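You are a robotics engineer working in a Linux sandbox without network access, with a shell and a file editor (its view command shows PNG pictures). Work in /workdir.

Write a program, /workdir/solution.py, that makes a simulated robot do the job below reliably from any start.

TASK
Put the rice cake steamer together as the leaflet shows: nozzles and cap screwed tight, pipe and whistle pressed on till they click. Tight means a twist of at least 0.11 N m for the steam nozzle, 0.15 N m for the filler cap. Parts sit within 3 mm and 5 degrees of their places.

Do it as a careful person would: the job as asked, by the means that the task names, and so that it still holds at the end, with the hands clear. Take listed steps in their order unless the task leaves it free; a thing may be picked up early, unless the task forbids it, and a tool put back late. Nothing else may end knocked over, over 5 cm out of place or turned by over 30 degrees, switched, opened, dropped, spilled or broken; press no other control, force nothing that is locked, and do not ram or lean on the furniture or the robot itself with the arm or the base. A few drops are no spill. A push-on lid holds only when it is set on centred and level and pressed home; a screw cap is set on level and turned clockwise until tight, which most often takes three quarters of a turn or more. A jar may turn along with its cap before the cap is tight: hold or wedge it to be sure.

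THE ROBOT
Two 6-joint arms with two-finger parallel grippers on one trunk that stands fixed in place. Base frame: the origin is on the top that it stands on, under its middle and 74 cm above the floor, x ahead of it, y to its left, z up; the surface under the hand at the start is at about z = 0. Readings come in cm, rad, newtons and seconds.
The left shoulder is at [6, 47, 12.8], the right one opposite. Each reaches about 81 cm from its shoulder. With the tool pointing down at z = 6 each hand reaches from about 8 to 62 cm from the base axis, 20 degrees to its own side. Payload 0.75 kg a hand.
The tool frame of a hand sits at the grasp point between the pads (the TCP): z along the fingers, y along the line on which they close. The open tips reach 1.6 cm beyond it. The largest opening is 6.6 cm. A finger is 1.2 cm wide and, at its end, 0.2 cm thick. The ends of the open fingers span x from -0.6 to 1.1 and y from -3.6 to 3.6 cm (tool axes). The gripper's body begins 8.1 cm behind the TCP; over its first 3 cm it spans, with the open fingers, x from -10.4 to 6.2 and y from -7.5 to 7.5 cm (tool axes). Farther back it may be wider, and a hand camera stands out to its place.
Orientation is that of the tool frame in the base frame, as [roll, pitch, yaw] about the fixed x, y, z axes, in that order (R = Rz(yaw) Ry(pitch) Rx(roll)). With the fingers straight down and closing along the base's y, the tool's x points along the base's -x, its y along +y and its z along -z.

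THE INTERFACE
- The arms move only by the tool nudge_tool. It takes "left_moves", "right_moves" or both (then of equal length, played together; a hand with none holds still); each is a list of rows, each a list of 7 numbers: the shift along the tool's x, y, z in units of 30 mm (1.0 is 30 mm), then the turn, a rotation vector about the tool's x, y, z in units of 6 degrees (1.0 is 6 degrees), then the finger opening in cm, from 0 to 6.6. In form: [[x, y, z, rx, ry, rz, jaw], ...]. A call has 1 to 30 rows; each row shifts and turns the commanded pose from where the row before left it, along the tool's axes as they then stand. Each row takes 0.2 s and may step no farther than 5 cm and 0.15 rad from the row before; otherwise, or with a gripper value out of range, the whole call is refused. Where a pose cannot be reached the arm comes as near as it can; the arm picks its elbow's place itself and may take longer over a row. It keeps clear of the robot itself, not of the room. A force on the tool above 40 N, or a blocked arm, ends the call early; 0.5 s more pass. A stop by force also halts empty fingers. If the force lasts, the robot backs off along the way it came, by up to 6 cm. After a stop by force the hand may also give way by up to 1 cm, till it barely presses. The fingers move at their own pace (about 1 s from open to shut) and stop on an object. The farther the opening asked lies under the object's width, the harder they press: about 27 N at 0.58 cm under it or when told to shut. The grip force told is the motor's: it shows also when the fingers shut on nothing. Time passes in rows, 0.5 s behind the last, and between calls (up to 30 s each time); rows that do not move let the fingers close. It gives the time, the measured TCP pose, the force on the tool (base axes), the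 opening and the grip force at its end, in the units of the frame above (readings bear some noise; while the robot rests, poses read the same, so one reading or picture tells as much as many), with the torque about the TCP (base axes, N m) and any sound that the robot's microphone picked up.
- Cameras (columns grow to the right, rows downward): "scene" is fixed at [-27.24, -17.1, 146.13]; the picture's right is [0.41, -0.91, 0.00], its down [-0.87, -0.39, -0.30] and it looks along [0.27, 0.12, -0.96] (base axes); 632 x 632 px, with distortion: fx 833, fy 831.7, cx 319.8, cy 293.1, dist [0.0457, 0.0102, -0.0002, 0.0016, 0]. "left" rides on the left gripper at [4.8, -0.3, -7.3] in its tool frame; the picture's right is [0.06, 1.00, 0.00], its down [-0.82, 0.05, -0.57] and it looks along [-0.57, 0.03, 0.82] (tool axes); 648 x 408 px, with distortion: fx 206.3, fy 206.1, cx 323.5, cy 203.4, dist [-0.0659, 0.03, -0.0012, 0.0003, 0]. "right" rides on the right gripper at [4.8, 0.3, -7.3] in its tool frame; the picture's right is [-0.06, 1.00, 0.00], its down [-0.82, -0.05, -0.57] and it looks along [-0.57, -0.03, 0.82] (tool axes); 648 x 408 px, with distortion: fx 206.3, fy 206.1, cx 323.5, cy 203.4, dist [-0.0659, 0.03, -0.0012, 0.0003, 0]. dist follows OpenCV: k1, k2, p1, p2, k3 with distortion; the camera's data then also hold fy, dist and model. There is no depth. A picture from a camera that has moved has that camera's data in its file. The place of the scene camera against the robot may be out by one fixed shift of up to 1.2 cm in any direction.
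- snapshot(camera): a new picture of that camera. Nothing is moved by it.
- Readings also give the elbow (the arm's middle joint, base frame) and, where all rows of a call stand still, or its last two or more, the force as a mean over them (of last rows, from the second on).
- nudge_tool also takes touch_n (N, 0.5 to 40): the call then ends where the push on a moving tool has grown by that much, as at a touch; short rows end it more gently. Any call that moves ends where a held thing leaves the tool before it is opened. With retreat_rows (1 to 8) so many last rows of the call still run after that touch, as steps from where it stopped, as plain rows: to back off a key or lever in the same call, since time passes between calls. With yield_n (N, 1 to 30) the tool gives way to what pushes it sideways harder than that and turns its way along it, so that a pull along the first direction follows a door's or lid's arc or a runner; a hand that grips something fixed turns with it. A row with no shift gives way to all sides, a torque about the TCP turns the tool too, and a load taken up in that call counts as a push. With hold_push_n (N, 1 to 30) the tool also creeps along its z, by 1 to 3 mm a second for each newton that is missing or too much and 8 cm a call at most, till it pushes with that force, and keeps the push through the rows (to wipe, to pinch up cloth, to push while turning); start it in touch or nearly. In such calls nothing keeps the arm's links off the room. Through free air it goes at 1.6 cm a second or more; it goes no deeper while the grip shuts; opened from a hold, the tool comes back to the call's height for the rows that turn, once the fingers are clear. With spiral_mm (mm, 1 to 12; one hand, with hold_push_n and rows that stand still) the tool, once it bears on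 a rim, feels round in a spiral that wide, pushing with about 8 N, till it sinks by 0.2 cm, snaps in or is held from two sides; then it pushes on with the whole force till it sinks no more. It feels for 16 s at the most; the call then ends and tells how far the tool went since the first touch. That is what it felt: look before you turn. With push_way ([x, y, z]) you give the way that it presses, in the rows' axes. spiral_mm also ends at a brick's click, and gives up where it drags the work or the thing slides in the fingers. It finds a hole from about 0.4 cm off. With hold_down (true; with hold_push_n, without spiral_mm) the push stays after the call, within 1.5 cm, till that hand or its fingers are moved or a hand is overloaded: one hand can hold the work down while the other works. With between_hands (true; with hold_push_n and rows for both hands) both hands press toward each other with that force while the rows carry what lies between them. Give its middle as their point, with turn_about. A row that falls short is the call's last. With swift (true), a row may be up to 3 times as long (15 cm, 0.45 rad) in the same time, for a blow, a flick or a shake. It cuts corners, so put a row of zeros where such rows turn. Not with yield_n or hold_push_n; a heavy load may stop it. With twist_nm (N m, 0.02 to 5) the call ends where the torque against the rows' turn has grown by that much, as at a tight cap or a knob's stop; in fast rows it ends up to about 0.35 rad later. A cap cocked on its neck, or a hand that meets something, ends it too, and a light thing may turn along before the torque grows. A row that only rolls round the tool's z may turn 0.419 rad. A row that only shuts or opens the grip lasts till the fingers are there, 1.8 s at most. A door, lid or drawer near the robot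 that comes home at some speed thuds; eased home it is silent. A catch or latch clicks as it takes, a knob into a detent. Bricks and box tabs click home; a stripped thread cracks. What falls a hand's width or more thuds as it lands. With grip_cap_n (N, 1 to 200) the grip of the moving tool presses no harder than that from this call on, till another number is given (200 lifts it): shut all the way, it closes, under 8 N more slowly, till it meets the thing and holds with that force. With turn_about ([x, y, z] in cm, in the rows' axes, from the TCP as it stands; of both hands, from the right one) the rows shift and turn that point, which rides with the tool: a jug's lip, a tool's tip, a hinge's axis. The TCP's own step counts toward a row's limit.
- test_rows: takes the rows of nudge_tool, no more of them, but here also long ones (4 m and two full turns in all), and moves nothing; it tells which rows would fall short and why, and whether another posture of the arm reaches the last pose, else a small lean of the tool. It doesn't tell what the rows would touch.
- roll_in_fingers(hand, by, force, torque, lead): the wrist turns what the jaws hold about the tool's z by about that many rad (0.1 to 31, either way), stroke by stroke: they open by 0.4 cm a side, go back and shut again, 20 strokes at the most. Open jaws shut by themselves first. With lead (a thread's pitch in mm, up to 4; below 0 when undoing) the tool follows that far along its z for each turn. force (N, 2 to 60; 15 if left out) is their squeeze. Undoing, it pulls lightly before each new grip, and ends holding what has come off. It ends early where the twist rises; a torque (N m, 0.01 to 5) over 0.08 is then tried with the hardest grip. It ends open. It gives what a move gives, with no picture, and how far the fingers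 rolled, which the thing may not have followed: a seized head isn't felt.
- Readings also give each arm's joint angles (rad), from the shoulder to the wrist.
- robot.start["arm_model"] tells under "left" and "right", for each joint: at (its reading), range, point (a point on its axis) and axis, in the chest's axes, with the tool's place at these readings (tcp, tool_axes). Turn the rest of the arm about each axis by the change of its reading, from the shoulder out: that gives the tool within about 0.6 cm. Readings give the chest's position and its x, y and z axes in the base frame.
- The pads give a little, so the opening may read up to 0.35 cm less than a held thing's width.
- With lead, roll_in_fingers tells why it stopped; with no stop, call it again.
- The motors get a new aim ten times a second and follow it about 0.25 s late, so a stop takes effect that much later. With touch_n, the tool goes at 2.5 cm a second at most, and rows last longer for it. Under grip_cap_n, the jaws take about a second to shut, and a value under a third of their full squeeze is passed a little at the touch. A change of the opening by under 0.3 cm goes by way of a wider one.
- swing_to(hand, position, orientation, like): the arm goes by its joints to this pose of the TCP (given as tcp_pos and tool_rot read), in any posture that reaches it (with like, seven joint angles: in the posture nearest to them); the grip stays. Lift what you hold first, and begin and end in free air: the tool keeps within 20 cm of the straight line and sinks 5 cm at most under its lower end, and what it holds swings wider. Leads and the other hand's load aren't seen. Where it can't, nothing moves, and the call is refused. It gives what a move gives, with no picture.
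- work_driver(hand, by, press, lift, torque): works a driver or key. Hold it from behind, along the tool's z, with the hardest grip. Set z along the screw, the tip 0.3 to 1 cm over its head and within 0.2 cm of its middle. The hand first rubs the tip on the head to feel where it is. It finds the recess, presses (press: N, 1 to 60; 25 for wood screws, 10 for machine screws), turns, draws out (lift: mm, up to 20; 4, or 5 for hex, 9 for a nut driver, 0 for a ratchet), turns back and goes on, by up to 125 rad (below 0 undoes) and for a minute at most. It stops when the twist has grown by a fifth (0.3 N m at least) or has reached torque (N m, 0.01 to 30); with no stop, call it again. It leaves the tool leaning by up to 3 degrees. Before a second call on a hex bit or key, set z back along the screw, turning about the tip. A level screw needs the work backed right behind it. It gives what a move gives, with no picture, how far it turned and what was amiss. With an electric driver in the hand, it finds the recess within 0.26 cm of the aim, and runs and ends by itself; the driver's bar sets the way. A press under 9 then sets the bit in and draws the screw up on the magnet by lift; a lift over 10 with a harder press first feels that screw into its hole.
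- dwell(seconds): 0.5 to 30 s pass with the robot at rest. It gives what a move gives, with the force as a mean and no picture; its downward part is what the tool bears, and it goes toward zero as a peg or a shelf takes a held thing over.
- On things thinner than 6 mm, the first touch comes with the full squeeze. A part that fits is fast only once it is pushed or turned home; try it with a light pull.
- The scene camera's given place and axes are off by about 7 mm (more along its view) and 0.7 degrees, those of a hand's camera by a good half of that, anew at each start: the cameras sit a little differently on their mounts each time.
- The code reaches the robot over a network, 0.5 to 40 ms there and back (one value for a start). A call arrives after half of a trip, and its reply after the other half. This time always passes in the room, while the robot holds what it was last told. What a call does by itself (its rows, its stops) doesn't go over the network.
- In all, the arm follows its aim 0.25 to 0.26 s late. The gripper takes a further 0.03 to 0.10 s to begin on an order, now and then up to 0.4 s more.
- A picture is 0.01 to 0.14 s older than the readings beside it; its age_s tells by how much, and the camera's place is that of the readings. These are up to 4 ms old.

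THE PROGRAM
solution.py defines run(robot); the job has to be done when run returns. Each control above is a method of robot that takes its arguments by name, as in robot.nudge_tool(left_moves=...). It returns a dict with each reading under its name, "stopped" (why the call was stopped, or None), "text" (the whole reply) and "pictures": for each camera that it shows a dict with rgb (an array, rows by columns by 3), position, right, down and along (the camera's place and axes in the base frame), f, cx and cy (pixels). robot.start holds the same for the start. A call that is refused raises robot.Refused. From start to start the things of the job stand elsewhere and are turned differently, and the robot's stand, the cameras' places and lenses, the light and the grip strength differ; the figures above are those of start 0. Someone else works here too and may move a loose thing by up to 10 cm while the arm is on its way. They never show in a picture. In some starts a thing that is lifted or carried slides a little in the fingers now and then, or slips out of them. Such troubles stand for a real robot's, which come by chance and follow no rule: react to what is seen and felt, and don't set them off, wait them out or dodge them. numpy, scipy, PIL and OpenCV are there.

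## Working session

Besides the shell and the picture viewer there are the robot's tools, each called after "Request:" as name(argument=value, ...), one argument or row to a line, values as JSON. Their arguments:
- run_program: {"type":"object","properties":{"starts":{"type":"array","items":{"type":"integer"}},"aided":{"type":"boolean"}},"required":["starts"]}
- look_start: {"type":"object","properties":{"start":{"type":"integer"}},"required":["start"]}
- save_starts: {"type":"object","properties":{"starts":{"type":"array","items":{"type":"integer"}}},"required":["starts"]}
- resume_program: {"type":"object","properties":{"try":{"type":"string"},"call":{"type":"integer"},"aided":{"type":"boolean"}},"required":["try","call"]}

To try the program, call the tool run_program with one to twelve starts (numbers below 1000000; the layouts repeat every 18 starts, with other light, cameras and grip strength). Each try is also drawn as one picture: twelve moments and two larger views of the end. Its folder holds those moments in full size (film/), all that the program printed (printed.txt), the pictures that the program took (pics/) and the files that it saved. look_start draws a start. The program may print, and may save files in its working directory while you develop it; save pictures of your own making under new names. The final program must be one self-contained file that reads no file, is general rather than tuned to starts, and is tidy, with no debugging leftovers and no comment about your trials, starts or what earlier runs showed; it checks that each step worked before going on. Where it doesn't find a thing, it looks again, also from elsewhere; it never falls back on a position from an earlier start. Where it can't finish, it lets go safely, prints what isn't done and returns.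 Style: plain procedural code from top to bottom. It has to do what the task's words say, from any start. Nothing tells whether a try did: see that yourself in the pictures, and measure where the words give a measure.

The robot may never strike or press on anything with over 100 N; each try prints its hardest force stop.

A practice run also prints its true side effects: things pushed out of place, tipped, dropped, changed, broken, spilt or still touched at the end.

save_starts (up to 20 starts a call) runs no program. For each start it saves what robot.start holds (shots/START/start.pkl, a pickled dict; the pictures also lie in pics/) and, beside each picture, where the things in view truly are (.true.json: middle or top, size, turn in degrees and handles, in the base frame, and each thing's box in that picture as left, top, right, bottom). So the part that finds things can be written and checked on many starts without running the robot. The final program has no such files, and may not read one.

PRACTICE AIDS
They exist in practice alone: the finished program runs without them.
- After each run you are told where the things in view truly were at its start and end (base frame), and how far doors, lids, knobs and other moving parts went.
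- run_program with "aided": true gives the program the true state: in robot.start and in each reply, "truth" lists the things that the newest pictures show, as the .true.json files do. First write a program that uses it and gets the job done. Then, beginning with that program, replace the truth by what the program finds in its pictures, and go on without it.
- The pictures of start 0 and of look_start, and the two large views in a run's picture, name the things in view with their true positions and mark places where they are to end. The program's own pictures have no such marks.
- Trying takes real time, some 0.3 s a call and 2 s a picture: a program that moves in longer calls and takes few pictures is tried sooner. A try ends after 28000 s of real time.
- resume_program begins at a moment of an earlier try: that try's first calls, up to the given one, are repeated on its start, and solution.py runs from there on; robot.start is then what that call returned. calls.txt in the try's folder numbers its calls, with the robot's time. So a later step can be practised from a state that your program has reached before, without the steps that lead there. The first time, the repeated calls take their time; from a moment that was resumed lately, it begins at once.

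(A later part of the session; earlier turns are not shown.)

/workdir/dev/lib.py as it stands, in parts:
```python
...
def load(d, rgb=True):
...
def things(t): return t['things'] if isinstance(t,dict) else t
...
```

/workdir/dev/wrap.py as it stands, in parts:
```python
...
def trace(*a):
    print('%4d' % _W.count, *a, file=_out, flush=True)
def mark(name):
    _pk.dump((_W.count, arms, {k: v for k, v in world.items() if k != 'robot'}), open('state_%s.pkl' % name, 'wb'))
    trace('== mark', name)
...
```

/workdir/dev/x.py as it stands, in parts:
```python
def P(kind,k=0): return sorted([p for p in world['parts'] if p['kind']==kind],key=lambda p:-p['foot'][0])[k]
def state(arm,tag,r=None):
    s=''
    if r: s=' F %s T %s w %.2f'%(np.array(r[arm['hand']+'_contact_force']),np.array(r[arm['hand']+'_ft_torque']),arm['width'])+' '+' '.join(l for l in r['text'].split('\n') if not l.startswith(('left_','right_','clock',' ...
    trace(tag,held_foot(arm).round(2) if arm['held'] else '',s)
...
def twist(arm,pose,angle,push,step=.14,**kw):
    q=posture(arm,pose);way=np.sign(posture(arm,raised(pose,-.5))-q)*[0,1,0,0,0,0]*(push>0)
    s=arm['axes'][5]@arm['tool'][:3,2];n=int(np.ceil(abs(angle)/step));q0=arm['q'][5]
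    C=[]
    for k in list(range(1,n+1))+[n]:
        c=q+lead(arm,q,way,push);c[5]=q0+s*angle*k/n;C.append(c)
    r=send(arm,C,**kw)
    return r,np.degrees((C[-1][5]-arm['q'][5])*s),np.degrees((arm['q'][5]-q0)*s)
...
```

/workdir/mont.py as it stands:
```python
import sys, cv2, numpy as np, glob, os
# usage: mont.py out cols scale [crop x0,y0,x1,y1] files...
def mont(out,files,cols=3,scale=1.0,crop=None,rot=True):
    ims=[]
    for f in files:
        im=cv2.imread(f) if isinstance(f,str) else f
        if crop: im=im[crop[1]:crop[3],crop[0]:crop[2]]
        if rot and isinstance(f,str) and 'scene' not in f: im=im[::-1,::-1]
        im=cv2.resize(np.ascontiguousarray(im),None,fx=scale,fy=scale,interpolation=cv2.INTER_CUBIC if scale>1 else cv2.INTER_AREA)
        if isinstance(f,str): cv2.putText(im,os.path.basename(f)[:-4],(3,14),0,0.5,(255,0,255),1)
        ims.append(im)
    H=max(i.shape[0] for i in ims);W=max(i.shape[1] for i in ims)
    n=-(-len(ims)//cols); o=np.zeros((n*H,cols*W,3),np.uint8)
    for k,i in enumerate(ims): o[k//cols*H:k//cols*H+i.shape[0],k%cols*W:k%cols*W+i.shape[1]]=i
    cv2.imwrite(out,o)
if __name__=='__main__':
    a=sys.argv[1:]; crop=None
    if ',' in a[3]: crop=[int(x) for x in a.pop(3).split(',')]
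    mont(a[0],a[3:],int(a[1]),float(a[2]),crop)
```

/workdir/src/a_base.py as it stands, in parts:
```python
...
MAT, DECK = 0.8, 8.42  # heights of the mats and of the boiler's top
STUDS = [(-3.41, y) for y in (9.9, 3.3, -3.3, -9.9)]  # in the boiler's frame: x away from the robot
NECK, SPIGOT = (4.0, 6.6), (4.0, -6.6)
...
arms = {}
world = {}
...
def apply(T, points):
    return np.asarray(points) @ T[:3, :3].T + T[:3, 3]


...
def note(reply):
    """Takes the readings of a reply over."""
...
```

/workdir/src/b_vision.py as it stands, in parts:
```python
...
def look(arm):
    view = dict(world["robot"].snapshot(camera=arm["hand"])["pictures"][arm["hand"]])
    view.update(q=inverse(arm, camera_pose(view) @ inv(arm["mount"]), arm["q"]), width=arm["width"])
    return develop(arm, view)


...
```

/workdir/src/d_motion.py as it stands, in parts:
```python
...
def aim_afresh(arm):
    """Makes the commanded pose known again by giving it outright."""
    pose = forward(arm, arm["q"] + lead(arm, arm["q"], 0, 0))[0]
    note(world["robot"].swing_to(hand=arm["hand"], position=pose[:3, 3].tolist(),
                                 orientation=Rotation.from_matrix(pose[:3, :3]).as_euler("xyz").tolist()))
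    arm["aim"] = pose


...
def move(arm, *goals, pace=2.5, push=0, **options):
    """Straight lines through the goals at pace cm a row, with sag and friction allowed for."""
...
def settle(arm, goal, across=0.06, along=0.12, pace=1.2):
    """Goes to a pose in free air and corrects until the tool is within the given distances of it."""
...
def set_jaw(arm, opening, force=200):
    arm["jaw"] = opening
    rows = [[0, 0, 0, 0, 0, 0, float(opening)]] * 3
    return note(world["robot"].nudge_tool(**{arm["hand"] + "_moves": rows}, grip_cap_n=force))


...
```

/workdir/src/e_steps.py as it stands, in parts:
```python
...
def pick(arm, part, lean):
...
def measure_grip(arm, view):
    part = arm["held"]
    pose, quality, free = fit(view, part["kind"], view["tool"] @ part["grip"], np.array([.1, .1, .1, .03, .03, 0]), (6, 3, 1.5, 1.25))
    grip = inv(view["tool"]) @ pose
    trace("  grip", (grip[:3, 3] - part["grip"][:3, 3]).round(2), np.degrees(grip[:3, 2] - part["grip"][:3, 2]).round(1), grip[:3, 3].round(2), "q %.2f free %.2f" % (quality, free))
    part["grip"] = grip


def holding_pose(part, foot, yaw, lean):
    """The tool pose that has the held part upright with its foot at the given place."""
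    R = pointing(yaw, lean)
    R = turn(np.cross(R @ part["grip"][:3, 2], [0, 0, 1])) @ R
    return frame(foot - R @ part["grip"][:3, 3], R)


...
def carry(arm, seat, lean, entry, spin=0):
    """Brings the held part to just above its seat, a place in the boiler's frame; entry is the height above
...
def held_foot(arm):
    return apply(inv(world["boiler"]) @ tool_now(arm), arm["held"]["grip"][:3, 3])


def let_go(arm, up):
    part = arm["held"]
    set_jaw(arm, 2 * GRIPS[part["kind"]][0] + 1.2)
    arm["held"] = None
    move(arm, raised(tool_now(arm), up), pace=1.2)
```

```bash
cd /workdir; cat src/d_motion.py src/e_steps.py
```

```text
# ---------------------------------------------------------------- moving

class Trouble(Exception):
    """A step did not work out."""


def tool_now(arm):
    return true_tool(arm, arm["q"])


def reach_of(arm, pose):
    """The vector from the shoulder to the wrist."""
    return apply(inv(arm["base"]) @ pose, [0, 0, -20]) - arm["points"][1]


def posture(arm, pose):
    """Joint readings for a tool pose, elbow up and the wrist not wound round."""
    wrist = reach_of(arm, pose)
    q = np.array([np.arctan2(wrist[1], wrist[0]) * arm["axes"][0][2], 0, 1.6, 0, 1.4, 0])
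    T, axes, _ = forward(arm, q)
    D = T[:3, :3].T @ pose[:3, :3]
    q[5] = np.arctan2(D[1, 0] - D[0, 1], D[0, 0] + D[1, 1]) * (axes[5] @ T[:3, 2])
    return joints_for(arm, pose, q)


def lead(arm, q, way, push):
    """How far each joint's command must run ahead of it: against sag, against friction if it is to move
    the given way, and to push down with so many newtons."""
    T, axes, points = forward(arm, q)
    lever = norm((T[:3, 3] - points[0])[:2])
    sag = np.radians([0, 0.029 * lever - 0.22, 0.4, 0, 0, 0])
    friction = np.radians([0.15, 0.5 + 0.0113 * lever, 0.4, 0.2, 0.25, 0.25])
    load = -push * np.cross(axes, T[:3, 3] - points)[:, 2] / 100
    return arm["bias"] - sag + way * friction + load / STIFFNESS


def aim_afresh(arm):
    """Makes the commanded pose known again by giving it outright."""
    pose = forward(arm, arm["q"] + lead(arm, arm["q"], 0, 0))[0]
    note(world["robot"].swing_to(hand=arm["hand"], position=pose[:3, 3].tolist(),
                                 orientation=Rotation.from_matrix(pose[:3, :3]).as_euler("xyz").tolist()))
    arm["aim"] = pose


def send(arm, commands, **options):
    """Plays a list of commanded joint angles, one or more rows each."""
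    rows = []
    for q in commands:
        start, end = arm["aim"], forward(arm, q)[0]
        shift, swing = end[:3, 3] - start[:3, 3], turn_of(start[:3, :3].T @ end[:3, :3])
        count = 1 + int(max(norm(shift) / 4.8, norm(swing) / 0.145))
        for k in range(count):
            local = (start[:3, :3] @ turn(swing * k / count)).T @ shift
            rows.append([*(local / count / 3).tolist(), *(np.degrees(swing) / count / 6).tolist(), float(arm["jaw"])])
        arm["aim"] = end
    for k in range(0, len(rows), 30):
        reply = note(world["robot"].nudge_tool(**{arm["hand"] + "_moves": rows[k:k + 30]}, **options))
        if "out of reach" in reply["text"]:
            reply["stopped"] = "out of reach"
        if reply["stopped"]:
            trace("STOPPED", reply["stopped"])
            aim_afresh(arm)
            break
    return reply


def line(arm, q0, q1, count):
    """Tool poses on the straight line between two postures, turning as the joints would."""
    start, end = true_tool(arm, q0)[:3, 3], true_tool(arm, q1)[:3, 3]
    return [frame(start + s * (end - start), true_tool(arm, q0 + s * (q1 - q0))[:3, :3])
            for s in np.arange(1, count + 1) / count]


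def move(arm, *goals, pace=2.5, push=0, **options):
    """Straight lines through the goals at pace cm a row, with sag and friction allowed for."""
    q, commands = arm["q"], []
    for goal in goals:
        q1 = posture(arm, goal)
        if norm(true_tool(arm, q1) - goal) > 0.5 or (q1 != np.clip(q1, *arm["range"].T)).any():
            raise Trouble("a place is out of the %s hand's reach" % arm["hand"])
        length = max(norm(goal[:3, 3] - true_tool(arm, q)[:3, 3]) / pace, abs(q1 - q).max() / 0.13)
        count = 1 + int(length)
        for pose in line(arm, q, q1, count):
            before, q = q, joints_for(arm, pose, q)
            way = np.sign(q - before) * (abs(q - before) > 5e-4 / count)
            commands.append(q + lead(arm, q, way, push))
    commands += [commands[-1], q + lead(arm, q, way * (push > 0), push)]
    reply = send(arm, commands, **options)
    arm["miss"] = (q - arm["q"]) * (way != 0)
    return reply


def settle(arm, goal, across=0.06, along=0.12, pace=1.2):
    """Goes to a pose in free air and corrects until the tool is within the given distances of it."""
    for attempt in range(8):
        if move(arm, goal, pace=pace)["stopped"]:
            raise Trouble("the hand was stopped on its way")
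        now = tool_now(arm)
        off, tilt = now[:3, 3] - goal[:3, 3], norm(np.cross(now[:3, 2], goal[:3, 2]))
        trace("  settle", (off * 10).round(1), round(np.degrees(tilt), 1), np.degrees(arm["miss"]).round(2))
        arm["bias"] = arm["bias"] + 0.5 * np.clip(arm["miss"], -0.015, 0.015)
        slack = 1 + attempt / 4
        if norm(off[:2]) < across * slack and abs(off[2]) < along * slack and tilt < 0.012 * slack:
            return
    if norm(off) > 0.5:
        raise Trouble("the hand does not get to its place")


def set_jaw(arm, opening, force=200):
    arm["jaw"] = opening
    rows = [[0, 0, 0, 0, 0, 0, float(opening)]] * 3
    return note(world["robot"].nudge_tool(**{arm["hand"] + "_moves": rows}, grip_cap_n=force))


def raised(pose, by):
    return frame([0, 0, by]) @ pose


def hand_points(arm, opening):
    """Points on the fingers, the rail, both camera blocks and the held part, in the tool frame."""
    points = [finger(-1, opening), finger(1, opening), (finger(-1, opening)[:4] * 2 + finger(-1, opening)[4:8]) / 3,
              (finger(1, opening)[:4] * 2 + finger(1, opening)[4:8]) / 3,
              [[x, y, -8.1] for x in (-3.2, 3.2) for y in (-7.5, -5, -2.5, 0, 2.5, 5, 7.5)],
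              [[x, y, -6.7] for x in (4, 6.3) for y in (-1.5, 1.5)],
              [[x, y, z] for x in (-7, -10.4) for y in (-2.3, 2.3) for z in (-10.5, -15)]]
    if arm["held"]:
        part = arm["held"]
        points += [apply(part["grip"], circle(radius(part["kind"]), z, 8)) for z in (0, height(part["kind"]))]
    return np.vstack(points)


def room(arm, poses, opening, ignore=()):
    """The least distance of the hand from anything around at any of the poses, or from being out of reach."""
    shape = hand_points(arm, opening)
    points = np.vstack([apply(pose, shape) for pose in poses])
    posts = [(0, 0, 5, 9), (-1, 0, 3.5, 60)]
    for other in arms.values():
        posts += [(*other["points"][0][:2], 10, 3), (*other["points"][0][:2], 5.5, 15)]
    posts += [(*foot_of(t)[:2], radius(t["kind"]), foot_of(t)[2] + height(t["kind"]))
              for t in world["parts"] + world["fittings"] if t is not arm["held"] and not any(t is i for i in ignore)]
    posts = np.array(posts)
    gaps = np.maximum(norm(points[:, None, :2] - posts[:, :2], axis=2) - posts[:, 2], points[:, 2:] - posts[:, 3])
    boiler = (abs(apply(inv(world["boiler"]), points)) - [7.5, 15.5, DECK]).max(1)
    leaflet = np.max([33 + 0.25 * points[:, 2] - points[:, 0], abs(points[:, 1]) - 36, points[:, 2] - 25], axis=0)
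    reach = [min(59.5 - norm(w), norm(w[:2]) - 7) for w in (reach_of(arm, pose) for pose in poses)]
    near_deck = abs(apply(inv(world["boiler"]), poses[0][:3, 3])[:2]) < [8, 14]
    return min(gaps.min(), boiler.min() + 1.5 * near_deck.all(), leaflet.min(), *reach)


def travel(arm, goal):
    """Up, across and down to a pose, no higher than it takes to keep clear of everything."""
    start = tool_now(arm)
    path = [start] + line(arm, arm["q"], posture(arm, goal), 16)
    best = None
    for up, down in sorted(((u, d) for u in range(0, 21, 2) for d in range(0, 21, 2)), key=sum):
        free = room(arm, [raised(T, up + (down - up) * k / 16) for k, T in enumerate(path)], max(arm["width"], arm["jaw"]))
        if best is None or free > best[0] + 0.2:
            best = free, up, down
        if free > 2:
            break
    free, up, down = best
    trace("travel", goal[:3, 3].round(1), "room %.1f" % free, up, down)
    if move(arm, *[raised(start, up)] * (up > 0), *[raised(goal, down)] * (down > 0), goal)["stopped"]:
        raise Trouble("the hand was stopped on its way")


def allowed(arm, poses):
    """Whether the robot itself can take the hand through the poses."""
    inward = -reach_of(arm, poses[-1]) * [1, 1, 0]
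    spare = frame(0.8 * inward / norm(inward) - [0, 0, 0.8]) @ poses[-1]
    path = line(arm, arm["q"], posture(arm, raised(poses[0], 4)), 3)[:2] + list(poses) + [spare]
    aims = [arm["aim"]] + [forward(arm, posture(arm, pose))[0] for pose in path]
    steps = [inv(a) @ b for a, b in zip(aims, aims[1:])]
    rows = [[*(D[:3, 3] / 3).tolist(), *(np.degrees(turn_of(D[:3, :3])) / 6).tolist(), float(arm["jaw"])] for D in steps]
    text = world["robot"].test_rows(**{arm["hand"] + "_moves": rows})["text"]
    return not any("row %d" % k in text for k in range(3, len(rows) + 1))


def best_yaw(arm, poses_for, opening, ignore, yaws):
    """The yaw at which the poses leave most room and are easy on the wrist, or None if none will do."""
    ranked = []
    for yaw in yaws:
        poses = poses_for(yaw)
        q = posture(arm, poses[0])
        free = room(arm, poses, opening, ignore)
        if free > -0.3 and abs(q[5]) < 2.85 and abs(q[4]) > 0.35 and q[2] < 3.0:
            cramped = max(0, 18 - norm(reach_of(arm, poses[0])[:2]))
            ranked.append((min(free, 1.5) - 0.2 * abs(q[5]) - 0.3 * abs(q[3]) - 0.1 * cramped, yaw, free))
    for _, yaw, free in sorted(ranked, reverse=True):
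        if allowed(arm, poses_for(yaw)):
            trace("  yaw", yaw, "room %.1f" % free)
            return yaw
    return None


# ---------------------------------------------------------------- the steps of the job

STOCK = {"right": dict(nozzle=4, ring=1, cap=1, whistle=1, pipe=1), "left": dict(mould=4, lid=4)}
# Where the fingertips take a part: radius there, height above its foot, place along the pads, force.
GRIPS = {"ring": (1.9, -0.1, 0.45, 8), "cap": (1.87, 0.6, 0, 20), "nozzle": (1.45, 1.3, 0, 20),
         "pipe": (0.65, 3.5, 0.35, 40), "whistle": (1.08, 0.5, 0.35, 40), "mould": (2.04, 4.8, 0.35, 15),
         "lid": (0.86, 1.7, 0.35, 12)}
# Survey poses of the left hand (x, y, z, yaw, lean); the right hand's are their mirror image.
MAT_VIEWS = [(24, 29, 22, 0, 0), (20, 30, 17, -50, 20), (20, 24, 20, -90, -15), (10, 24, 19, -90, -15), (7, 27, 18, -140, 0)]
BOILER_VIEWS = [(17, 4, 22, -90, 0), (16, -2, 19, -80, 0), (19, 0, 19, -45, 0), (17, 5, 19, 0, 0), (18, 5, 19, -135, 10), (15, 0, 19, -90, 25)]


def station(arm, x, y, z, yaw, lean=0):
    return frame([x, y * arm["side"], z], pointing(yaw * arm["side"], lean))


def park(arm):
    pose = station(arm, 24, 36, 26, -30)
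    if world["boiler"] is None:
        move(arm, raised(tool_now(arm), 1), pose)
    else:
        travel(arm, pose)


def survey(arm):
    known = world["boiler"]
    for _ in range(3):
        views = []
        for place in MAT_VIEWS + BOILER_VIEWS:
            move(arm, station(arm, *place))
            views.append(look(arm))
        parts = solve_survey(arm, views[:len(MAT_VIEWS)], views[len(MAT_VIEWS):], STOCK[arm["hand"]])
        if parts is not None:
            if known is not None and norm((known - world["boiler"])[:2, 3]) < 4:
                arm["base"], world["boiler"] = known @ inv(world["boiler"]), known
                for part in parts:
                    part["foot"] = apply(arm["base"], part["foot"])
            world["parts"] += parts
            trace("survey", np.percentile(arm["left"], [50, 90]), len(arm["left"]), [(p["kind"], p["foot"].round(1)) for p in parts])
            park(arm)
            return
    raise Trouble("the boiler was not found")


def grasp_pose(kind, foot, yaw, lean):
    _, tip, along, _ = GRIPS[kind]
    return frame(foot + [0, 0, tip], pointing(yaw, lean)) @ frame([-along, 0, -1.55])


def pick(arm, part, lean):
    kind = part["kind"]
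    width, tip, _, force = GRIPS[kind]
    opening, above = 2 * width + 1.2, height(kind) - tip + 3

    def poses_for(yaw):
        pose = grasp_pose(kind, part["foot"], yaw, lean)
        return [raised(pose, above), pose]
    trace("pick", kind, part["foot"].round(1), "lean", lean)
    yaws = np.arange(-180, 180, 10)
    if kind == "ring":
        row = np.linalg.eigh(np.cov(np.array([p["foot"][:2] for p in world["parts"] if p["foot"][1] < 0]).T))[1][:, 1]
        yaws = yaws[abs(np.cos(np.radians(yaws)) * row[0] + np.sin(np.radians(yaws)) * row[1]) < 0.72]
    yaw = best_yaw(arm, poses_for, opening, [part], yaws)
    arm["jaw"] = opening
    travel(arm, raised(grasp_pose(kind, part["foot"], yaw, lean), above + 2))
    for lift in (above - 1.5, 0):
        hit = locate(look(arm), kind, part["foot"])
        trace("  seen", hit and ((hit[0] - part["foot"]).round(2), np.round(hit[1:], 2)))
        if hit is None:
            raise Trouble("the %s is not where it was" % kind)
        part["foot"] = hit[0]
        settle(arm, raised(grasp_pose(kind, part["foot"], yaw, lean), lift), *((0.15, 0.3) if lift else ()))
    set_jaw(arm, 0, force)
    trace("  width", arm["width"])
    part["grip"] = inv(tool_now(arm)) @ frame(part["foot"])
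    arm["held"] = part
    measure_grip(arm, look(arm))
    move(arm, raised(tool_now(arm), 3), pace=1)
    measure_grip(arm, look(arm))


def measure_grip(arm, view):
    part = arm["held"]
    pose, quality, free = fit(view, part["kind"], view["tool"] @ part["grip"], np.array([.1, .1, .1, .03, .03, 0]), (6, 3, 1.5, 1.25))
    grip = inv(view["tool"]) @ pose
    trace("  grip", (grip[:3, 3] - part["grip"][:3, 3]).round(2), np.degrees(grip[:3, 2] - part["grip"][:3, 2]).round(1), grip[:3, 3].round(2), "q %.2f free %.2f" % (quality, free))
    part["grip"] = grip


def holding_pose(part, foot, yaw, lean):
    """The tool pose that has the held part upright with its foot at the given place."""
    R = pointing(yaw, lean)
    R = turn(np.cross(R @ part["grip"][:3, 2], [0, 0, 1])) @ R
    return frame(foot - R @ part["grip"][:3, 3], R)


def track_boiler(view, seat):
    """Corrects the boiler's pose from the fittings that show about where they were, mainly from the one at
    the seat. Returns how many were seen, and whether that one was."""
    model, seen, weights = [], [], []
    for fitting in world["fittings"]:
        hit = not fitting.get("covered") and locate(view, fitting["kind"], foot_of(fitting))
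        if hit and hit[1] > 0.45:
            model.append(complex(*foot_of(fitting)[:2]))
            seen.append(complex(*hit[0][:2]))
            weights.append(10 if norm(fitting["at"][:2] - seat[:2]) < 1 else 1)
            trace("    ", fitting["kind"], (hit[0] - foot_of(fitting)).round(2), np.round(hit[1:], 2))
    if not model:
        return 0, False
    model, seen, weights = np.array(model), np.array(seen), np.array(weights)
    a, b = np.average(model, weights=weights), np.average(seen, weights=weights)
    angle = np.angle(np.vdot(model - a, weights * (seen - b)) + 10)
    origin = b - np.exp(1j * angle) * a
    world["boiler"] = planar(origin.real, origin.imag, angle) @ world["boiler"]
    return len(model), weights.max() > 1


def carry(arm, seat, lean, entry, spin=0):
    """Brings the held part to just above its seat, a place in the boiler's frame; entry is the height above
    the seat from which it is guided. Returns the yaw of the hand."""
    part = arm["held"]
    below = [f for f in world["fittings"] if norm(f["at"][:2] - seat[:2]) < 1]

    def pose_at(yaw, up):
        return holding_pose(part, apply(world["boiler"], seat) + [0, 0, up], yaw, lean)

    def viewing(yaw):
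        return pose_at(yaw, entry + 3) @ frame([-2.5, 0, 0])

    def poses_for(yaw):
        return [pose_at(yaw, entry + 3), viewing(yaw)] + [pose_at(yaw - turned, 0) for turned in np.linspace(0, spin, 1 + spin // 30)]
    yaw = best_yaw(arm, poses_for, arm["width"] + 1, below, np.arange(-180, 180, 10))
    travel(arm, viewing(yaw))
    view = look(arm)
    measure_grip(arm, view)
    blot(view, apply(view["tool"], hand_points(arm, 0)[-16:]), view["free"])
    track_boiler(view, seat)
    move(arm, pose_at(yaw, entry + 2), pace=1.5)
    settle(arm, pose_at(yaw, entry + 0.4))
    measure_grip(arm, look(arm))
    return yaw


def held_foot(arm):
    return apply(inv(world["boiler"]) @ tool_now(arm), arm["held"]["grip"][:3, 3])


def let_go(arm, up):
    part = arm["held"]
    set_jaw(arm, 2 * GRIPS[part["kind"]][0] + 1.2)
    arm["held"] = None
    move(arm, raised(tool_now(arm), up), pace=1.2)
```

```bash
cd /workdir; cat build.py dev/wrap.py dev/x3.py; echo ------; sed -n 34,60p dev/x.py; echo -----; cat dev/off.py tr.sh tt.py; cat dev/x2.py
```

```text
# usage: build.py [experiment.py|-] [run_dir state]
import sys,glob,base64,pickle
a=sys.argv[1:]
s=''.join(open(f).read() for f in sorted(glob.glob('/workdir/src/*.py')))
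if a and a[0]!='-': s+='\n\n'+open(a[0]).read()
st=None
if len(a)>2:
    b=open(f'/workdir/runs/{a[1]}/state_{a[2]}.pkl','rb').read();st=base64.b64encode(b).decode();print('resume at call',pickle.loads(b)[0])
s+='\n_STATE = %r\n'%st+open('/workdir/dev/wrap.py').read()
compile(s,'s','exec');open('/workdir/solution.py','w').write(s)


# ---- development wrapper ----
import pickle as _pk, time as _tm, base64 as _b64
np.set_printoptions(precision=2, suppress=True, linewidth=200)
_out = open('trace.txt', 'w')
def trace(*a):
    print('%4d' % _W.count, *a, file=_out, flush=True)
def mark(name):
    _pk.dump((_W.count, arms, {k: v for k, v in world.items() if k != 'robot'}), open('state_%s.pkl' % name, 'wb'))
    trace('== mark', name)
class _Log:
    def __init__(s, robot):
        s._r = robot; s.start = robot.start; s.Refused = robot.Refused; s.log = []; s.count = 0
        s._add('start', {}, robot.start)
    def _add(s, name, kw, r):
        d = {k: v for k, v in r.items() if k != 'pictures'}
        d['pictures'] = {c: {k: v for k, v in p.items() if k != 'rgb'} for c, p in (r.get('pictures') or {}).items()}
        st = _pk.dumps((arms, {k: v for k, v in world.items() if k != 'robot'})) if name == 'snapshot' else None
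        s.log.append(dict(call=name, kw=kw, r=d, note={}, n=s.count, state=st, aim={h: (a['aim'].copy()) for h, a in arms.items() if 'aim' in a}))
    def __getattr__(s, name):
        def f(**kw):
            s.count += 1
            r = getattr(s._r, name)(**kw)
            s._add(name, kw, r)
            return r
        return f
_run = globals().get('experiment') or run
def run(robot):
    global _W
    _W = _Log(robot)
    if _STATE:
        _W.count, a, w = _pk.loads(_b64.b64decode(_STATE)); arms.update(a); world.update(w, robot=_W)
    try:
        _run(_W)
    except Exception:
        import traceback
        trace('CRASH', traceback.format_exc()[-700:]); print('CRASH')
    finally:
        _pk.dump(_W.log, open('log.pkl', 'wb'))
def P(kind,k=0): return sorted([p for p in world['parts'] if p['kind']==kind],key=lambda p:-p['foot'][0])[k]
def state(arm,tag,r=None):
    s=''
    if r: s=' F %s T %s w %.2f'%(np.array(r[arm['hand']+'_contact_force']),np.array(r[arm['hand']+'_ft_torque']),arm['width'])+' '+' '.join(l for l in r['text'].split('\n') if not l.startswith(('left_','right_','clock','chest','left joints','right joints')))
    trace(tag,held_foot(arm).round(2) if arm['held'] else '',s)
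def seat(part,at):
    world['parts']=[p for p in world['parts'] if p is not part]
    world['fittings'].append(dict(kind=part['kind'],at=np.array(at)))
def prologue(robot):
    set_up(robot)
    for arm in arms.values():
        aim_afresh(arm); park(arm)
    for h in ('left','right'): survey(arms[h])
    mark('cal')
def install(part,at):
    for f in world['fittings']:
        if norm(f['at'][:2]-at[:2])<1 and part['kind']!='ring': f['covered']=True
    seat(part,at)
    if part['kind']=='ring': world['fittings'][-1]['covered']=True
def set_down(arm,lean):
    part=arm['held'];at=np.array([3.5,0,DECK])
    yaw=carry(arm,at,lean,0.3);state(arm,'hover')
    r=move(arm,holding_pose(part,apply(world['boiler'],at)+[0,0,-.1],yaw,lean),pace=.4);state(arm,'down',r)
    part['foot']=apply(world['boiler'],at)
    let_go(arm,4)
def twist(arm,pose,angle,push,step=.14,**kw):
    q=posture(arm,pose);way=np.sign(posture(arm,raised(pose,-.5))-q)*[0,1,0,0,0,0]*(push>0)
    s=arm['axes'][5]@arm['tool'][:3,2];n=int(np.ceil(abs(angle)/step));q0=arm['q'][5]
    C=[]
    for k in list(range(1,n+1))+[n]:
        c=q+lead(arm,q,way,push);c[5]=q0+s*angle*k/n;C.append(c)
    r=send(arm,C,**kw)
    return r,np.degrees((C[-1][5]-arm['q'][5])*s),np.degrees((arm['q'][5]-q0)*s)
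------
def experiment(robot):
    arm=arms['left'];cap=arm['held'];at=np.r_[NECK,DECK+.5];yaw=world['yaw']
    goal=lambda z:holding_pose(cap,apply(world['boiler'],np.r_[at[:2],z]),yaw,0)
    for z,push in ((9.9,0),(9.5,0),(9.2,0),(9.0,3)):
        r=move(arm,goal(z),pace=.3,push=push);state(arm,z,r)
    measure_grip(arm,look(arm));mark('capdown')
    total=0
    for stroke in range(8):
        for k in range(4):
            r,lag,did=twist(arm,goal(held_foot(arm)[2]),.6,3);total+=did;state(arm,'turn %.0f lag %.1f'%(total,lag),r)
            if lag>1.6: break
        measure_grip(arm,look(arm))
        if lag>1.6: break
        z=held_foot(arm)[2]
        twist(arm,goal(z),.001,0);set_jaw(arm,4.6);r,_,_=twist(arm,goal(z),-2.4,0);r=set_jaw(arm,0,15)
    twist(arm,goal(held_foot(arm)[2]),.001,0)
    let_go(arm,4);look(arm)
-----
from dev.lib import *
import glob as _g
def program():
    G={}
    exec(compile(''.join(open(f).read() for f in sorted(_g.glob('/workdir/src/*.py'))),'prog','exec'),G)
    return G
def views_of(G,d):
    log,sh=load(d)
    class R: start=log[0]['r']
    G['arms'].clear();G['set_up'](R);V={'left':[],'right':[]}
    for s in sh[3:]:
        if s['cam']=='scene': continue
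        a=G['arms'][s['cam']];G['note'](s['r']);v=dict(s['pic'])
        v.update(q=G['inverse'](a,G['camera_pose'](v)@np.linalg.inv(a['mount']),a['q']),width=a['width'],note=s['note'],i=s['i'],truth=s['truth']);V[s['cam']].append(v)
    return log,V
def draw(G,v,items,im=None,k=2):
    if im is None: im=cv2.resize(v['rgb'][:,:,::-1],None,fx=k,fy=k,interpolation=cv2.INTER_CUBIC)
    for kind,T,col in items:
        if np.ndim(T)==1: T=G['frame'](T)
        for p in G['contour'](v,kind,T)[1]: cv2.circle(im,tuple(np.clip((p+.5)*k,-999,9999).astype(int).tolist()),1 if k>3 else 0,col,-1)
    return im
#!/bin/bash
# usage: tr.sh n_pics cam [crop] : shows last run's trace and montage
cd /workdir; d=runs/$(ls runs | tail -1); cat $d/trace.txt | cut -c1-260; tail -3 $d/printed.txt
python3 mont.py v/m.png ${4:-3} ${5:-1.6} ${3:-170,20,480,280} $(ls $d/pics/*.png | grep -E "$2" | sort -t/ -k4 -n | tail -$1)
from dev.lib import *
log,sh=load(sorted(os.listdir('runs'))[-1],False)
for e in log:
    if e['call']=='snapshot': print(e['n'],[(t['centre'],t['yaw'],t['tilt']) for t in things(e['r']['truth']) if sys.argv[1] in t['name'] and t['centre'][2]>8],end='; ')
def rows_to(arm,poses):
    rows=[];T=arm['aim']
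    for P in poses:
        D=inv(T)@P;rows.append([*(D[:3,3]/3).tolist(),*(np.degrees(turn_of(D[:3,:3]))/6).tolist(),5.0]);T=P
    return rows
def experiment(robot):
    shown=0
    for h,kind,foot,leans in (('right','ring',[3.7,-28.5,1.6],(0,25)),('right','ring',[5,-34,1.6],(0,25)),('left','mould',[5,33.5,.8],(0,25)),('left','mould',[12,35.5,.8],(25,)),('left','lid',[4,27,.8],(25,)),('left','lid',[20,27,.8],(25,)),('right','nozzle',[10.6,-1,8.4],(0,))):
        arm=arms[h]
        for lean in leans:
            s=''
            for yaw in range(-180,180,20):
                P=grasp_pose(kind,np.array(foot),yaw,lean);q=posture(arm,P)
                if (q!=np.clip(q,*arm['range'].T)).any() or norm(true_tool(arm,q)-P)>.1: s+=' %d:L'%yaw;continue
                path=line(arm,arm['q'],posture(arm,raised(P,6)),3)+[P]
                r=robot.test_rows(**{h+'_moves':rows_to(arm,path)})
                if shown<2 and ('short' in r['text'])==shown: trace(list(r),r['text'][:700]);shown+=1
                s+=' %d:%s%.0f'%(yaw,'X' if 'body' in r['text'] else 'x' if 'short by' in r['text'] else 'o',norm(reach_of(arm,P)[:2]))
            trace(h,kind,foot,lean,s)
```

View /workdir/start0/pics/000_scene.png

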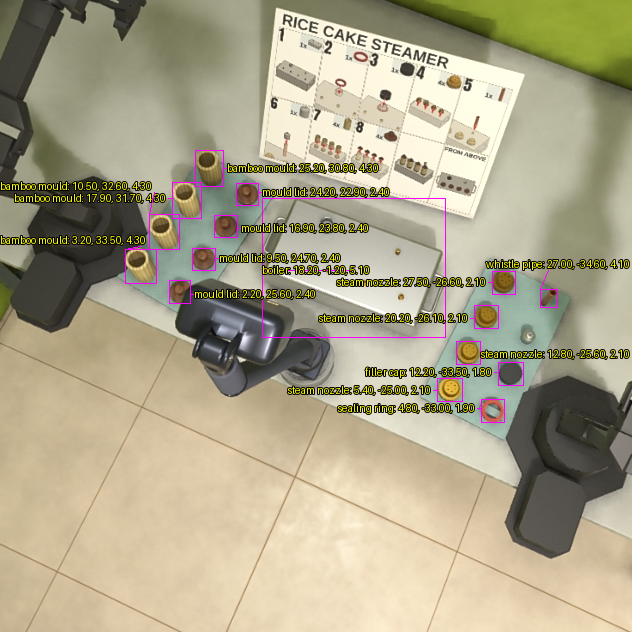

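```bash
cd /workdir; cat dev/x3.py - > dev/x.py <<'EOF'
def experiment(robot):
    arm=arms['left'];cap=arm['held']
    state(arm,'begin');trace(arm['q'].round(2))
    for k in range(3):
        r=note(robot.roll_in_fingers(hand='left',by=25,force=15,torque=0.25,lead=2));state(arm,'roll t=%.0f'%r['clock'],r);trace(arm['q'].round(2),r['stopped'])
        look(arm)
        if k==1: break
    aim_afresh(arm)
    let_go(arm,4);look(arm)
EOF
python3 build.py dev/x.py 015_start3 capdown
```

```text
resume at call 122
```

Request:
resume_program(
  try="015_start3",
  call=122,
  aided=true,
)

```text
start 3: the program ran to its end; ended at 306 s after 8 calls; force stops 0; side effects: none; picture: runs/016_start3/film.png
truly, at the start (base frame, cm): boiler middle [16.7, 2.5, 5.1], turned -84.0 degrees; bamboo mould middle [26.2, 34.8, 4.3], turned 89.0 degrees; mould lid middle [26.1, 26.8, 2.4], turned 89.0 degrees; bamboo mould middle [18.8, 34.9, 4.3], turned 89.0 degrees; mould lid middle [18.7, 26.9, 2.4], turned 89.0 degrees; bamboo mould middle [11.4, 35.0, 4.3], turned 89.0 degrees; mould lid middle [11.3, 27.0, 2.4], turned 89.0 degrees; bamboo mould middle [4.8, 33.0, 4.3], turned 73.0 degrees; mould lid middle [3.9, 27.2, 2.4], turned 89.0 degrees; sealing ring middle [3.7, -28.5, 1.9], turned 90.0 degrees; steam nozzle middle [25.9, -20.5, 2.1], turned 90.0 degrees; steam nozzle middle [18.5, -20.5, 2.1], turned 90.0 degrees; steam nozzle middle [11.1, -20.5, 2.1], turned 90.0 degrees; steam nozzle middle [3.7, -20.5, 2.1], turned 90.0 degrees; filler cap middle [11.1, -28.5, 1.8], turned 90.0 degrees; whistle pipe middle [25.9, -28.5, 4.1], turned 90.0 degrees
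truly, at the end (base frame, cm): boiler middle [16.7, 2.6, 5.1], turned -84.0 degrees; bamboo mould middle [26.2, 34.8, 4.3], turned 89.0 degrees; mould lid middle [26.1, 26.8, 2.4], turned 89.0 degrees; bamboo mould middle [18.8, 34.9, 4.3], turned 89.0 degrees; mould lid middle [18.7, 26.9, 2.4], turned 89.0 degrees; bamboo mould middle [11.4, 35.0, 4.3], turned 89.0 degrees; mould lid middle [11.3, 27.0, 2.4], turned 89.0 degrees; bamboo mould middle [4.8, 33.0, 4.3], turned 73.0 degrees; mould lid middle [3.9, 27.2, 2.4], turned 89.0 degrees; sealing ring middle [19.9, 9.7, 8.7], turned -56.0 degrees; steam nozzle middle [25.9, -20.5, 2.1], turned 90.0 degrees; steam nozzle middle [18.5, -20.5, 2.1], turned 90.0 degrees; steam nozzle middle [11.1, -20.5, 2.1], turned 90.0 degrees; steam nozzle middle [3.7, -20.5, 2.1], turned 90.0 degrees; filler cap middle [19.9, 9.6, 9.9], turned 84.0 degrees; whistle pipe middle [25.9, -28.5, 4.1], turned 90.0 degrees
```

```bash
cd /workdir; ./tr.sh 3 'left'; python3 tt.py cap; cat runs/016_start3/calls.txt | tail -9 | cut -c1-200
```

```text
 122 begin [4.02 6.55 9.41] 
 122 [ 1.19  0.17  1.73  0.05  1.23 -0.08]
 123 roll t=252 [ 4.02  6.6  10.26]  F [-0.4  0.2  0.7] T [0.03 0.03 0.  ] w 6.57 fingers rolled: 12.06 strokes: 6
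 123 [ 1.2   0.18  1.68  0.05  1.3  -2.61] None
 125 roll t=302 [3.98 6.69 9.89]  F [-0.6 -0.1 -0.4] T [0.   0.03 0.01] w 5.62 fingers rolled: 7.418 strokes: 5 stopped: the twist at the wrist rose to the torque asked for
 125 [1.19 0.18 1.7  0.04 1.28 0.29] the twist at the wrist rose to the torque asked for
124 [([20.0, 9.6, 10.1], 119.0, 0)]; 126 [([19.9, 9.6, 9.9], 84.0, 0)]; 130 [([19.9, 9.6, 9.9], 84.0, 0)]; 122 183.2 s snapshot
123 252.1 s roll_in_fingers
124 252.2 s snapshot
125 302.5 s roll_in_fingers
126 302.5 s snapshot
127 303.2 s swing_to
128 304.4 s nudge_tool
129 306.1 s nudge_tool
130 306.1 s snapshot
```

```bash
cd /workdir; python3 - <<'EOF'
from dev.lib import *
log,sh=load('016_start3',False)
e=[e for e in log if e['call']=='snapshot'][-1]
print([t for t in things(e['r']['truth']) if 'cap' in t['name'] or 'boiler' in t['name']])
print(e['r']['truth'] if not isinstance(e['r']['truth'],list) else '')
print(log[1]['r']['text'])
EOF
cat dev/x3.py - > dev/x.py <<'EOF'
def yaw_of(r,name):
    t=r['truth'];t=t if isinstance(t,list) else sum([v if isinstance(v,list) else v.get('things',[]) for v in t.values()],[])
    return [(x['centre'],x.get('yaw')) for x in t if name in x['name']][:1]
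def experiment(robot):
    arm=arms['left'];cap=arm['held'];at=np.r_[NECK,DECK+.5];yaw=world['yaw']
    note(robot.start);arm['jaw']=4.8;aim_afresh(arm)
    goal=lambda z:holding_pose(cap,apply(world['boiler'],np.r_[at[:2],z]),yaw,0)
    settle(arm,goal(8.9))
    for force in (5,8,12,20,40):
        twist(arm,goal(8.9),-.6,0)
        set_jaw(arm,0,force)
        for k in range(6):
            r,lag,did=twist(arm,goal(8.9),.1,0,step=.025);state(arm,'F%d did %.1f lag %.1f gf %.0f'%(force,did,lag,r['left_grip_force']),r)
        twist(arm,goal(8.9),.001,0);set_jaw(arm,4.8)
        look(arm)
    let_go(arm,4);look(arm)
EOF
python3 build.py dev/x.py 015_start3 capdown
```

```text
[{'name': 'boiler', 'centre': [16.7, 2.6, 5.1], 'size': [32.6, 15.0, 10.2], 'yaw': -84.0, 'tilt': 0, 'foot_top_z': [0.0, 10.2]}, {'name': 'filler cap', 'centre': [19.9, 9.6, 9.9], 'size': [3.8, 3.8, 2.0], 'yaw': 84.0, 'tilt': 0, 'foot_top_z': [8.9, 10.9]}]

clock: 252.1
left_tcp_pos: [19.66, 9.82, 12.67]
left_tool_rot: [3.113, 0.038, -0.648]
left_contact_force: [-0.4, 0.2, 0.7]
left_mean force: [0.59, -0.34, 0.66]
left_ft_torque: [0.03, 0.03, 0.0]
left_grip_width: 6.57
left_grip_force: 0.0
left_joint angles: [1.197, 0.18, 0.0, 1.684, 0.045, 1.295, -2.606]
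left_elbow: [9.97, 36.59, 41.09]
right_tcp_pos: [22.5, -35.96, 25.98]
right_tool_rot: [3.135, 0.049, -2.628]
right_contact_force: [-0.5, -0.4, 0.4]
right_mean force: [0.18, -0.12, 0.15]
right_ft_torque: [0.01, 0.01, -0.01]
right_grip_width: 4.91
right_grip_force: 0.1
right_joint angles: [0.585, -0.557, 0.0, 1.976, 0.003, 1.672, 0.072]
right_elbow: [-2.66, -52.81, 41.47]
chest position: [-0.0, 0.0, 12.8]
chest axes: [[1.0, 0.0, 0.0], [0.0, 1.0, 0.0], [0.0, 0.0, 1.0]]
fingers rolled: 12.06
strokes: 6
resume at call 122
```

Request:
resume_program(
  try="016_start3",
  call=126,
  aided=true,
)

```text
start 3: the program ran to its end; ended at 383 s after 60 calls; force stops 0; side effects: none; picture: runs/017_start3/film.png
truly, at the start (base frame, cm): boiler middle [16.7, 2.5, 5.1], turned -84.0 degrees; bamboo mould middle [26.2, 34.8, 4.3], turned 89.0 degrees; mould lid middle [26.1, 26.8, 2.4], turned 89.0 degrees; bamboo mould middle [18.8, 34.9, 4.3], turned 89.0 degrees; mould lid middle [18.7, 26.9, 2.4], turned 89.0 degrees; bamboo mould middle [11.4, 35.0, 4.3], turned 89.0 degrees; mould lid middle [11.3, 27.0, 2.4], turned 89.0 degrees; bamboo mould middle [4.8, 33.0, 4.3], turned 73.0 degrees; mould lid middle [3.9, 27.2, 2.4], turned 89.0 degrees; sealing ring middle [3.7, -28.5, 1.9], turned 90.0 degrees; steam nozzle middle [25.9, -20.5, 2.1], turned 90.0 degrees; steam nozzle middle [18.5, -20.5, 2.1], turned 90.0 degrees; steam nozzle middle [11.1, -20.5, 2.1], turned 90.0 degrees; steam nozzle middle [3.7, -20.5, 2.1], turned 90.0 degrees; filler cap middle [11.1, -28.5, 1.8], turned 90.0 degrees; whistle pipe middle [25.9, -28.5, 4.1], turned 90.0 degrees
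truly, at the end (base frame, cm): boiler middle [17.1, 2.5, 5.1], turned -85.0 degrees; bamboo mould middle [26.2, 34.8, 4.3], turned 89.0 degrees; mould lid middle [26.1, 26.8, 2.4], turned 89.0 degrees; bamboo mould middle [18.8, 34.9, 4.3], turned 89.0 degrees; mould lid middle [18.7, 26.9, 2.4], turned 89.0 degrees; bamboo mould middle [11.4, 35.0, 4.3], turned 89.0 degrees; mould lid middle [11.3, 27.0, 2.4], turned 89.0 degrees; bamboo mould middle [4.8, 33.0, 4.3], turned 73.0 degrees; mould lid middle [3.9, 27.2, 2.4], turned 89.0 degrees; sealing ring middle [20.5, 9.5, 8.6], turned -61.0 degrees; steam nozzle middle [25.9, -20.5, 2.1], turned 90.0 degrees; steam nozzle middle [18.5, -20.5, 2.1], turned 90.0 degrees; steam nozzle middle [11.1, -20.5, 2.1], turned 90.0 degrees; steam nozzle middle [3.7, -20.5, 2.1], turned 90.0 degrees; filler cap middle [20.5, 9.4, 9.9], turned 75.0 degrees; whistle pipe middle [25.9, -28.5, 4.1], turned 90.0 degrees
```

```bash
cd /workdir; ./tr.sh 3 'left' | grep -v settle; python3 tt.py cap; grep -v '^truly' runs/017_start3/printed.txt | head
```

```text
 127 F5 did 4.8 lag 1.0 gf 6 [4.12 6.51 8.99]  F [0.2 1.1 0.8] T [-0.24 -0.01  0.15] w 3.76 
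 128 F5 did 5.4 lag 0.3 gf 5 [4.1  6.52 8.99]  F [ 0.  -3.1  2.7] T [0.27 0.02 0.08] w 3.71 
 129 F5 did 4.8 lag 0.9 gf 4 [4.04 6.53 9.01]  F [ 1.1 -0.6  0.8] T [-0.09 -0.04  0.15] w 3.64 
 130 F5 did 4.6 lag 1.1 gf 5 [4.01 6.57 9.01]  F [ 1.8 -3.7  2.2] T [0.25 0.04 0.15] w 3.72 
 131 F5 did 4.7 lag 1.1 gf 6 [4.02 6.55 9.  ]  F [-0.6  1.7  0.2] T [-0.23 -0.09  0.17] w 3.79 
 132 F5 did 4.7 lag 1.0 gf 6 [4.01 6.55 9.  ]  F [ 0.1 -0.7  0.4] T [-0.14 -0.05  0.15] w 3.75 
 138 F8 did 4.7 lag 1.0 gf 8 [4.01 6.61 8.98]  F [ 0.9 -2.8  3.2] T [0.27 0.07 0.17] w 3.81 
 139 F8 did 5.0 lag 0.8 gf 8 [4.   6.61 8.98]  F [ 0.5 -2.5  0. ] T [ 0.16 -0.02  0.13] w 3.74 
 140 F8 did 5.2 lag 0.5 gf 8 [3.99 6.62 8.98]  F [ 0.3 -1.5  0.4] T [ 0.11 -0.02  0.11] w 3.72 
 141 F8 did 5.1 lag 0.7 gf 5 [3.97 6.64 8.99]  F [-0.5  2.3  0.6] T [-0.27 -0.04  0.11] w 3.65 
 142 F8 did 4.9 lag 0.8 gf 6 [3.97 6.63 8.99]  F [ 0.3 -1.5  2.1] T [0.27 0.05 0.2 ] w 3.67 
 143 F8 did 5.0 lag 0.7 gf 8 [3.98 6.65 8.98]  F [-1.5  3.4 -0.8] T [-0.27 -0.05  0.19] w 3.75 
 149 F12 did 4.6 lag 1.1 gf 12 [4.06 6.57 8.97]  F [ 0.3 -2.9  1.1] T [0.31 0.   0.24] w 3.72 
 150 F12 did 4.7 lag 1.1 gf 13 [4.05 6.57 8.97]  F [0.5 0.  0.5] T [-0.21 -0.07  0.26] w 3.75 
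 151 F12 did 4.7 lag 1.0 gf 12 [4.05 6.56 8.98]  F [-0.5  2.3 -0.4] T [-0.2  -0.13  0.2 ] w 3.75 
 152 F12 did 4.6 lag 1.1 gf 11 [4.04 6.56 8.99]  F [-1.1  0.3  0.7] T [-0.2  -0.05  0.16] w 3.73 
 153 F12 did 4.7 lag 1.0 gf 10 [4.03 6.55 9.  ]  F [-1.4  2.1 -0.8] T [-0.2  -0.06  0.14] w 3.69 
 154 F12 did 4.1 lag 1.7 gf 12 [4.03 6.55 9.01]  F [-0.9  2.2  0.2] T [-0.22 -0.11  0.35] w 3.61 
 160 F20 did 4.2 lag 1.5 gf 17 [3.99 6.61 9.03]  F [ 1.4 -2.1  3.3] T [0.17 0.05 0.28] w 3.63 
 161 F20 did 3.9 lag 1.8 gf 16 [3.98 6.61 9.02]  F [ 0.4 -2.6  1.3] T [0.26 0.08 0.42] w 3.63 
 162 F20 did 3.5 lag 2.3 gf 17 [4.   6.6  9.03]  F [ 1.1 -3.8  4.2] T [0.25 0.18 0.49] w 3.67 
 163 F20 did 3.5 lag 2.2 gf 18 [3.95 6.66 8.99]  F [-0.8  0.   4.6] T [0.11 0.04 0.47] w 3.67 
 164 F20 did 3.6 lag 2.1 gf 19 [3.93 6.71 8.99]  F [-1.8  2.5  2.6] T [0.05 0.04 0.45] w 3.71 
 165 F20 did 3.4 lag 2.3 gf 19 [3.91 6.76 8.99]  F [-0.6  1.5  1.9] T [0.05 0.05 0.37] w 3.71 
 171 F40 did 3.6 lag 2.2 gf 30 [3.86 6.62 9.05]  F [-0.5  0.4  3. ] T [ 0.09 -0.08  0.51] w 3.69 
 172 F40 did 4.6 lag 1.2 gf 29 [3.82 6.66 9.04]  F [-1.6  3.3  1.3] T [-0.11  0.08  0.28] w 3.66 
 173 F40 did 4.2 lag 1.5 gf 28 [3.79 6.74 9.01]  F [-2.9  4.2  3.6] T [-0.01 -0.04  0.32] w 3.60 
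 174 F40 did 3.6 lag 2.1 gf 27 [3.81 6.77 9.01]  F [-3.2  6.5  0.4] T [-0.07  0.11  0.4 ] w 3.57 
 175 F40 did 3.5 lag 2.2 gf 26 [3.82 6.8  9.01]  F [-2.5  2.5  7.9] T [ 0.2  -0.04  0.46] w 3.56 
 176 F40 did 3.1 lag 2.6 gf 26 [3.83 6.84 9.02]  F [-2.7  4.4  4.5] T [ 0.04 -0.18  0.38] w 3.56 
135 [([19.9, 9.6, 9.9], 83.0, 0)]; 146 [([19.9, 9.6, 9.9], 83.0, 0)]; 157 [([19.9, 9.6, 9.9], 82.0, 0)]; 168 [([20.1, 9.6, 9.9], 77.0, 0)]; 179 [([20.5, 9.4, 9.9], 75.0, 0)]; 182 [([20.5, 9.4, 9.9], 75.0, 0)]; 
```

```bash
cd /workdir; cat dev/x3.py - > dev/x.py <<'EOF'
def experiment(robot):
    arm=arms['right'];part=P('nozzle',0);at=np.r_[STUDS[3],DECK]
    pick(arm,part,0)
    yaw=carry(arm,at,0,.95,150);world['yaw']=yaw;mark('nhover')
    goal=lambda z:holding_pose(part,apply(world['boiler'],np.r_[at[:2],z]),yaw,0)
    for z,push in ((9.4,0),(9.1,0),(8.8,0),(8.6,0),(8.4,3)):
        r=move(arm,goal(z),pace=.3,push=push);state(arm,z,r)
    measure_grip(arm,look(arm));mark('ndown')
    total=0;z=held_foot(arm)[2]
    for stroke in range(10):
        r,lag,did=twist(arm,goal(z),2.4,2*(stroke==0),twist_nm=.15);total+=did;state(arm,'turn %.0f lag %.1f'%(total,lag),r)
        measure_grip(arm,look(arm))
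        if r['stopped']: break
        z=held_foot(arm)[2]-.05
        twist(arm,goal(z),.001,0);set_jaw(arm,3.8);r,_,_=twist(arm,goal(z),-2.4,0);r=set_jaw(arm,0,15)
    mark('ntight')
    twist(arm,goal(held_foot(arm)[2]),.001,0)
    let_go(arm,4);look(arm)
EOF
python3 build.py dev/x.py 013_start3 cal
```

```text
resume at call 50
```

Request:
resume_program(
  try="013_start3",
  call=50,
  aided=true,
)

```text
start 3: the program ran to its end; ended at 222 s after 73 calls; force stops 0; side effects: none; picture: runs/018_start3/film.png
truly, at the start (base frame, cm): boiler middle [16.7, 2.5, 5.1], turned -84.0 degrees; bamboo mould middle [26.2, 34.8, 4.3], turned 89.0 degrees; mould lid middle [26.1, 26.8, 2.4], turned 89.0 degrees; bamboo mould middle [18.8, 34.9, 4.3], turned 89.0 degrees; mould lid middle [18.7, 26.9, 2.4], turned 89.0 degrees; bamboo mould middle [11.4, 35.0, 4.3], turned 89.0 degrees; mould lid middle [11.3, 27.0, 2.4], turned 89.0 degrees; bamboo mould middle [4.8, 33.0, 4.3], turned 73.0 degrees; mould lid middle [3.9, 27.2, 2.4], turned 89.0 degrees; sealing ring middle [3.7, -28.5, 1.9], turned 90.0 degrees; steam nozzle middle [25.9, -20.5, 2.1], turned 90.0 degrees; steam nozzle middle [18.5, -20.5, 2.1], turned 90.0 degrees; steam nozzle middle [11.1, -20.5, 2.1], turned 90.0 degrees; steam nozzle middle [3.7, -20.5, 2.1], turned 90.0 degrees; filler cap middle [11.1, -28.5, 1.8], turned 90.0 degrees; whistle pipe middle [25.9, -28.5, 4.1], turned 90.0 degrees
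truly, at the end (base frame, cm): boiler middle [16.6, 2.5, 5.1], turned -84.0 degrees; bamboo mould middle [26.2, 34.8, 4.3], turned 89.0 degrees; mould lid middle [26.1, 26.8, 2.4], turned 89.0 degrees; bamboo mould middle [18.8, 34.9, 4.3], turned 89.0 degrees; mould lid middle [18.7, 26.9, 2.4], turned 89.0 degrees; bamboo mould middle [11.4, 35.0, 4.3], turned 89.0 degrees; mould lid middle [11.3, 27.0, 2.4], turned 89.0 degrees; bamboo mould middle [4.8, 33.0, 4.3], turned 73.0 degrees; mould lid middle [3.9, 27.2, 2.4], turned 89.0 degrees; sealing ring middle [3.7, -28.5, 1.9], turned 90.0 degrees; steam nozzle middle [14.3, -7.7, 9.7], turned 71.0 degrees; steam nozzle middle [18.5, -20.5, 2.1], turned 90.0 degrees; steam nozzle middle [11.1, -20.5, 2.1], turned 90.0 degrees; steam nozzle middle [3.7, -20.5, 2.1], turned 90.0 degrees; filler cap middle [11.1, -28.5, 1.8], turned 90.0 degrees; whistle pipe middle [25.9, -28.5, 4.1], turned 90.0 degrees
```

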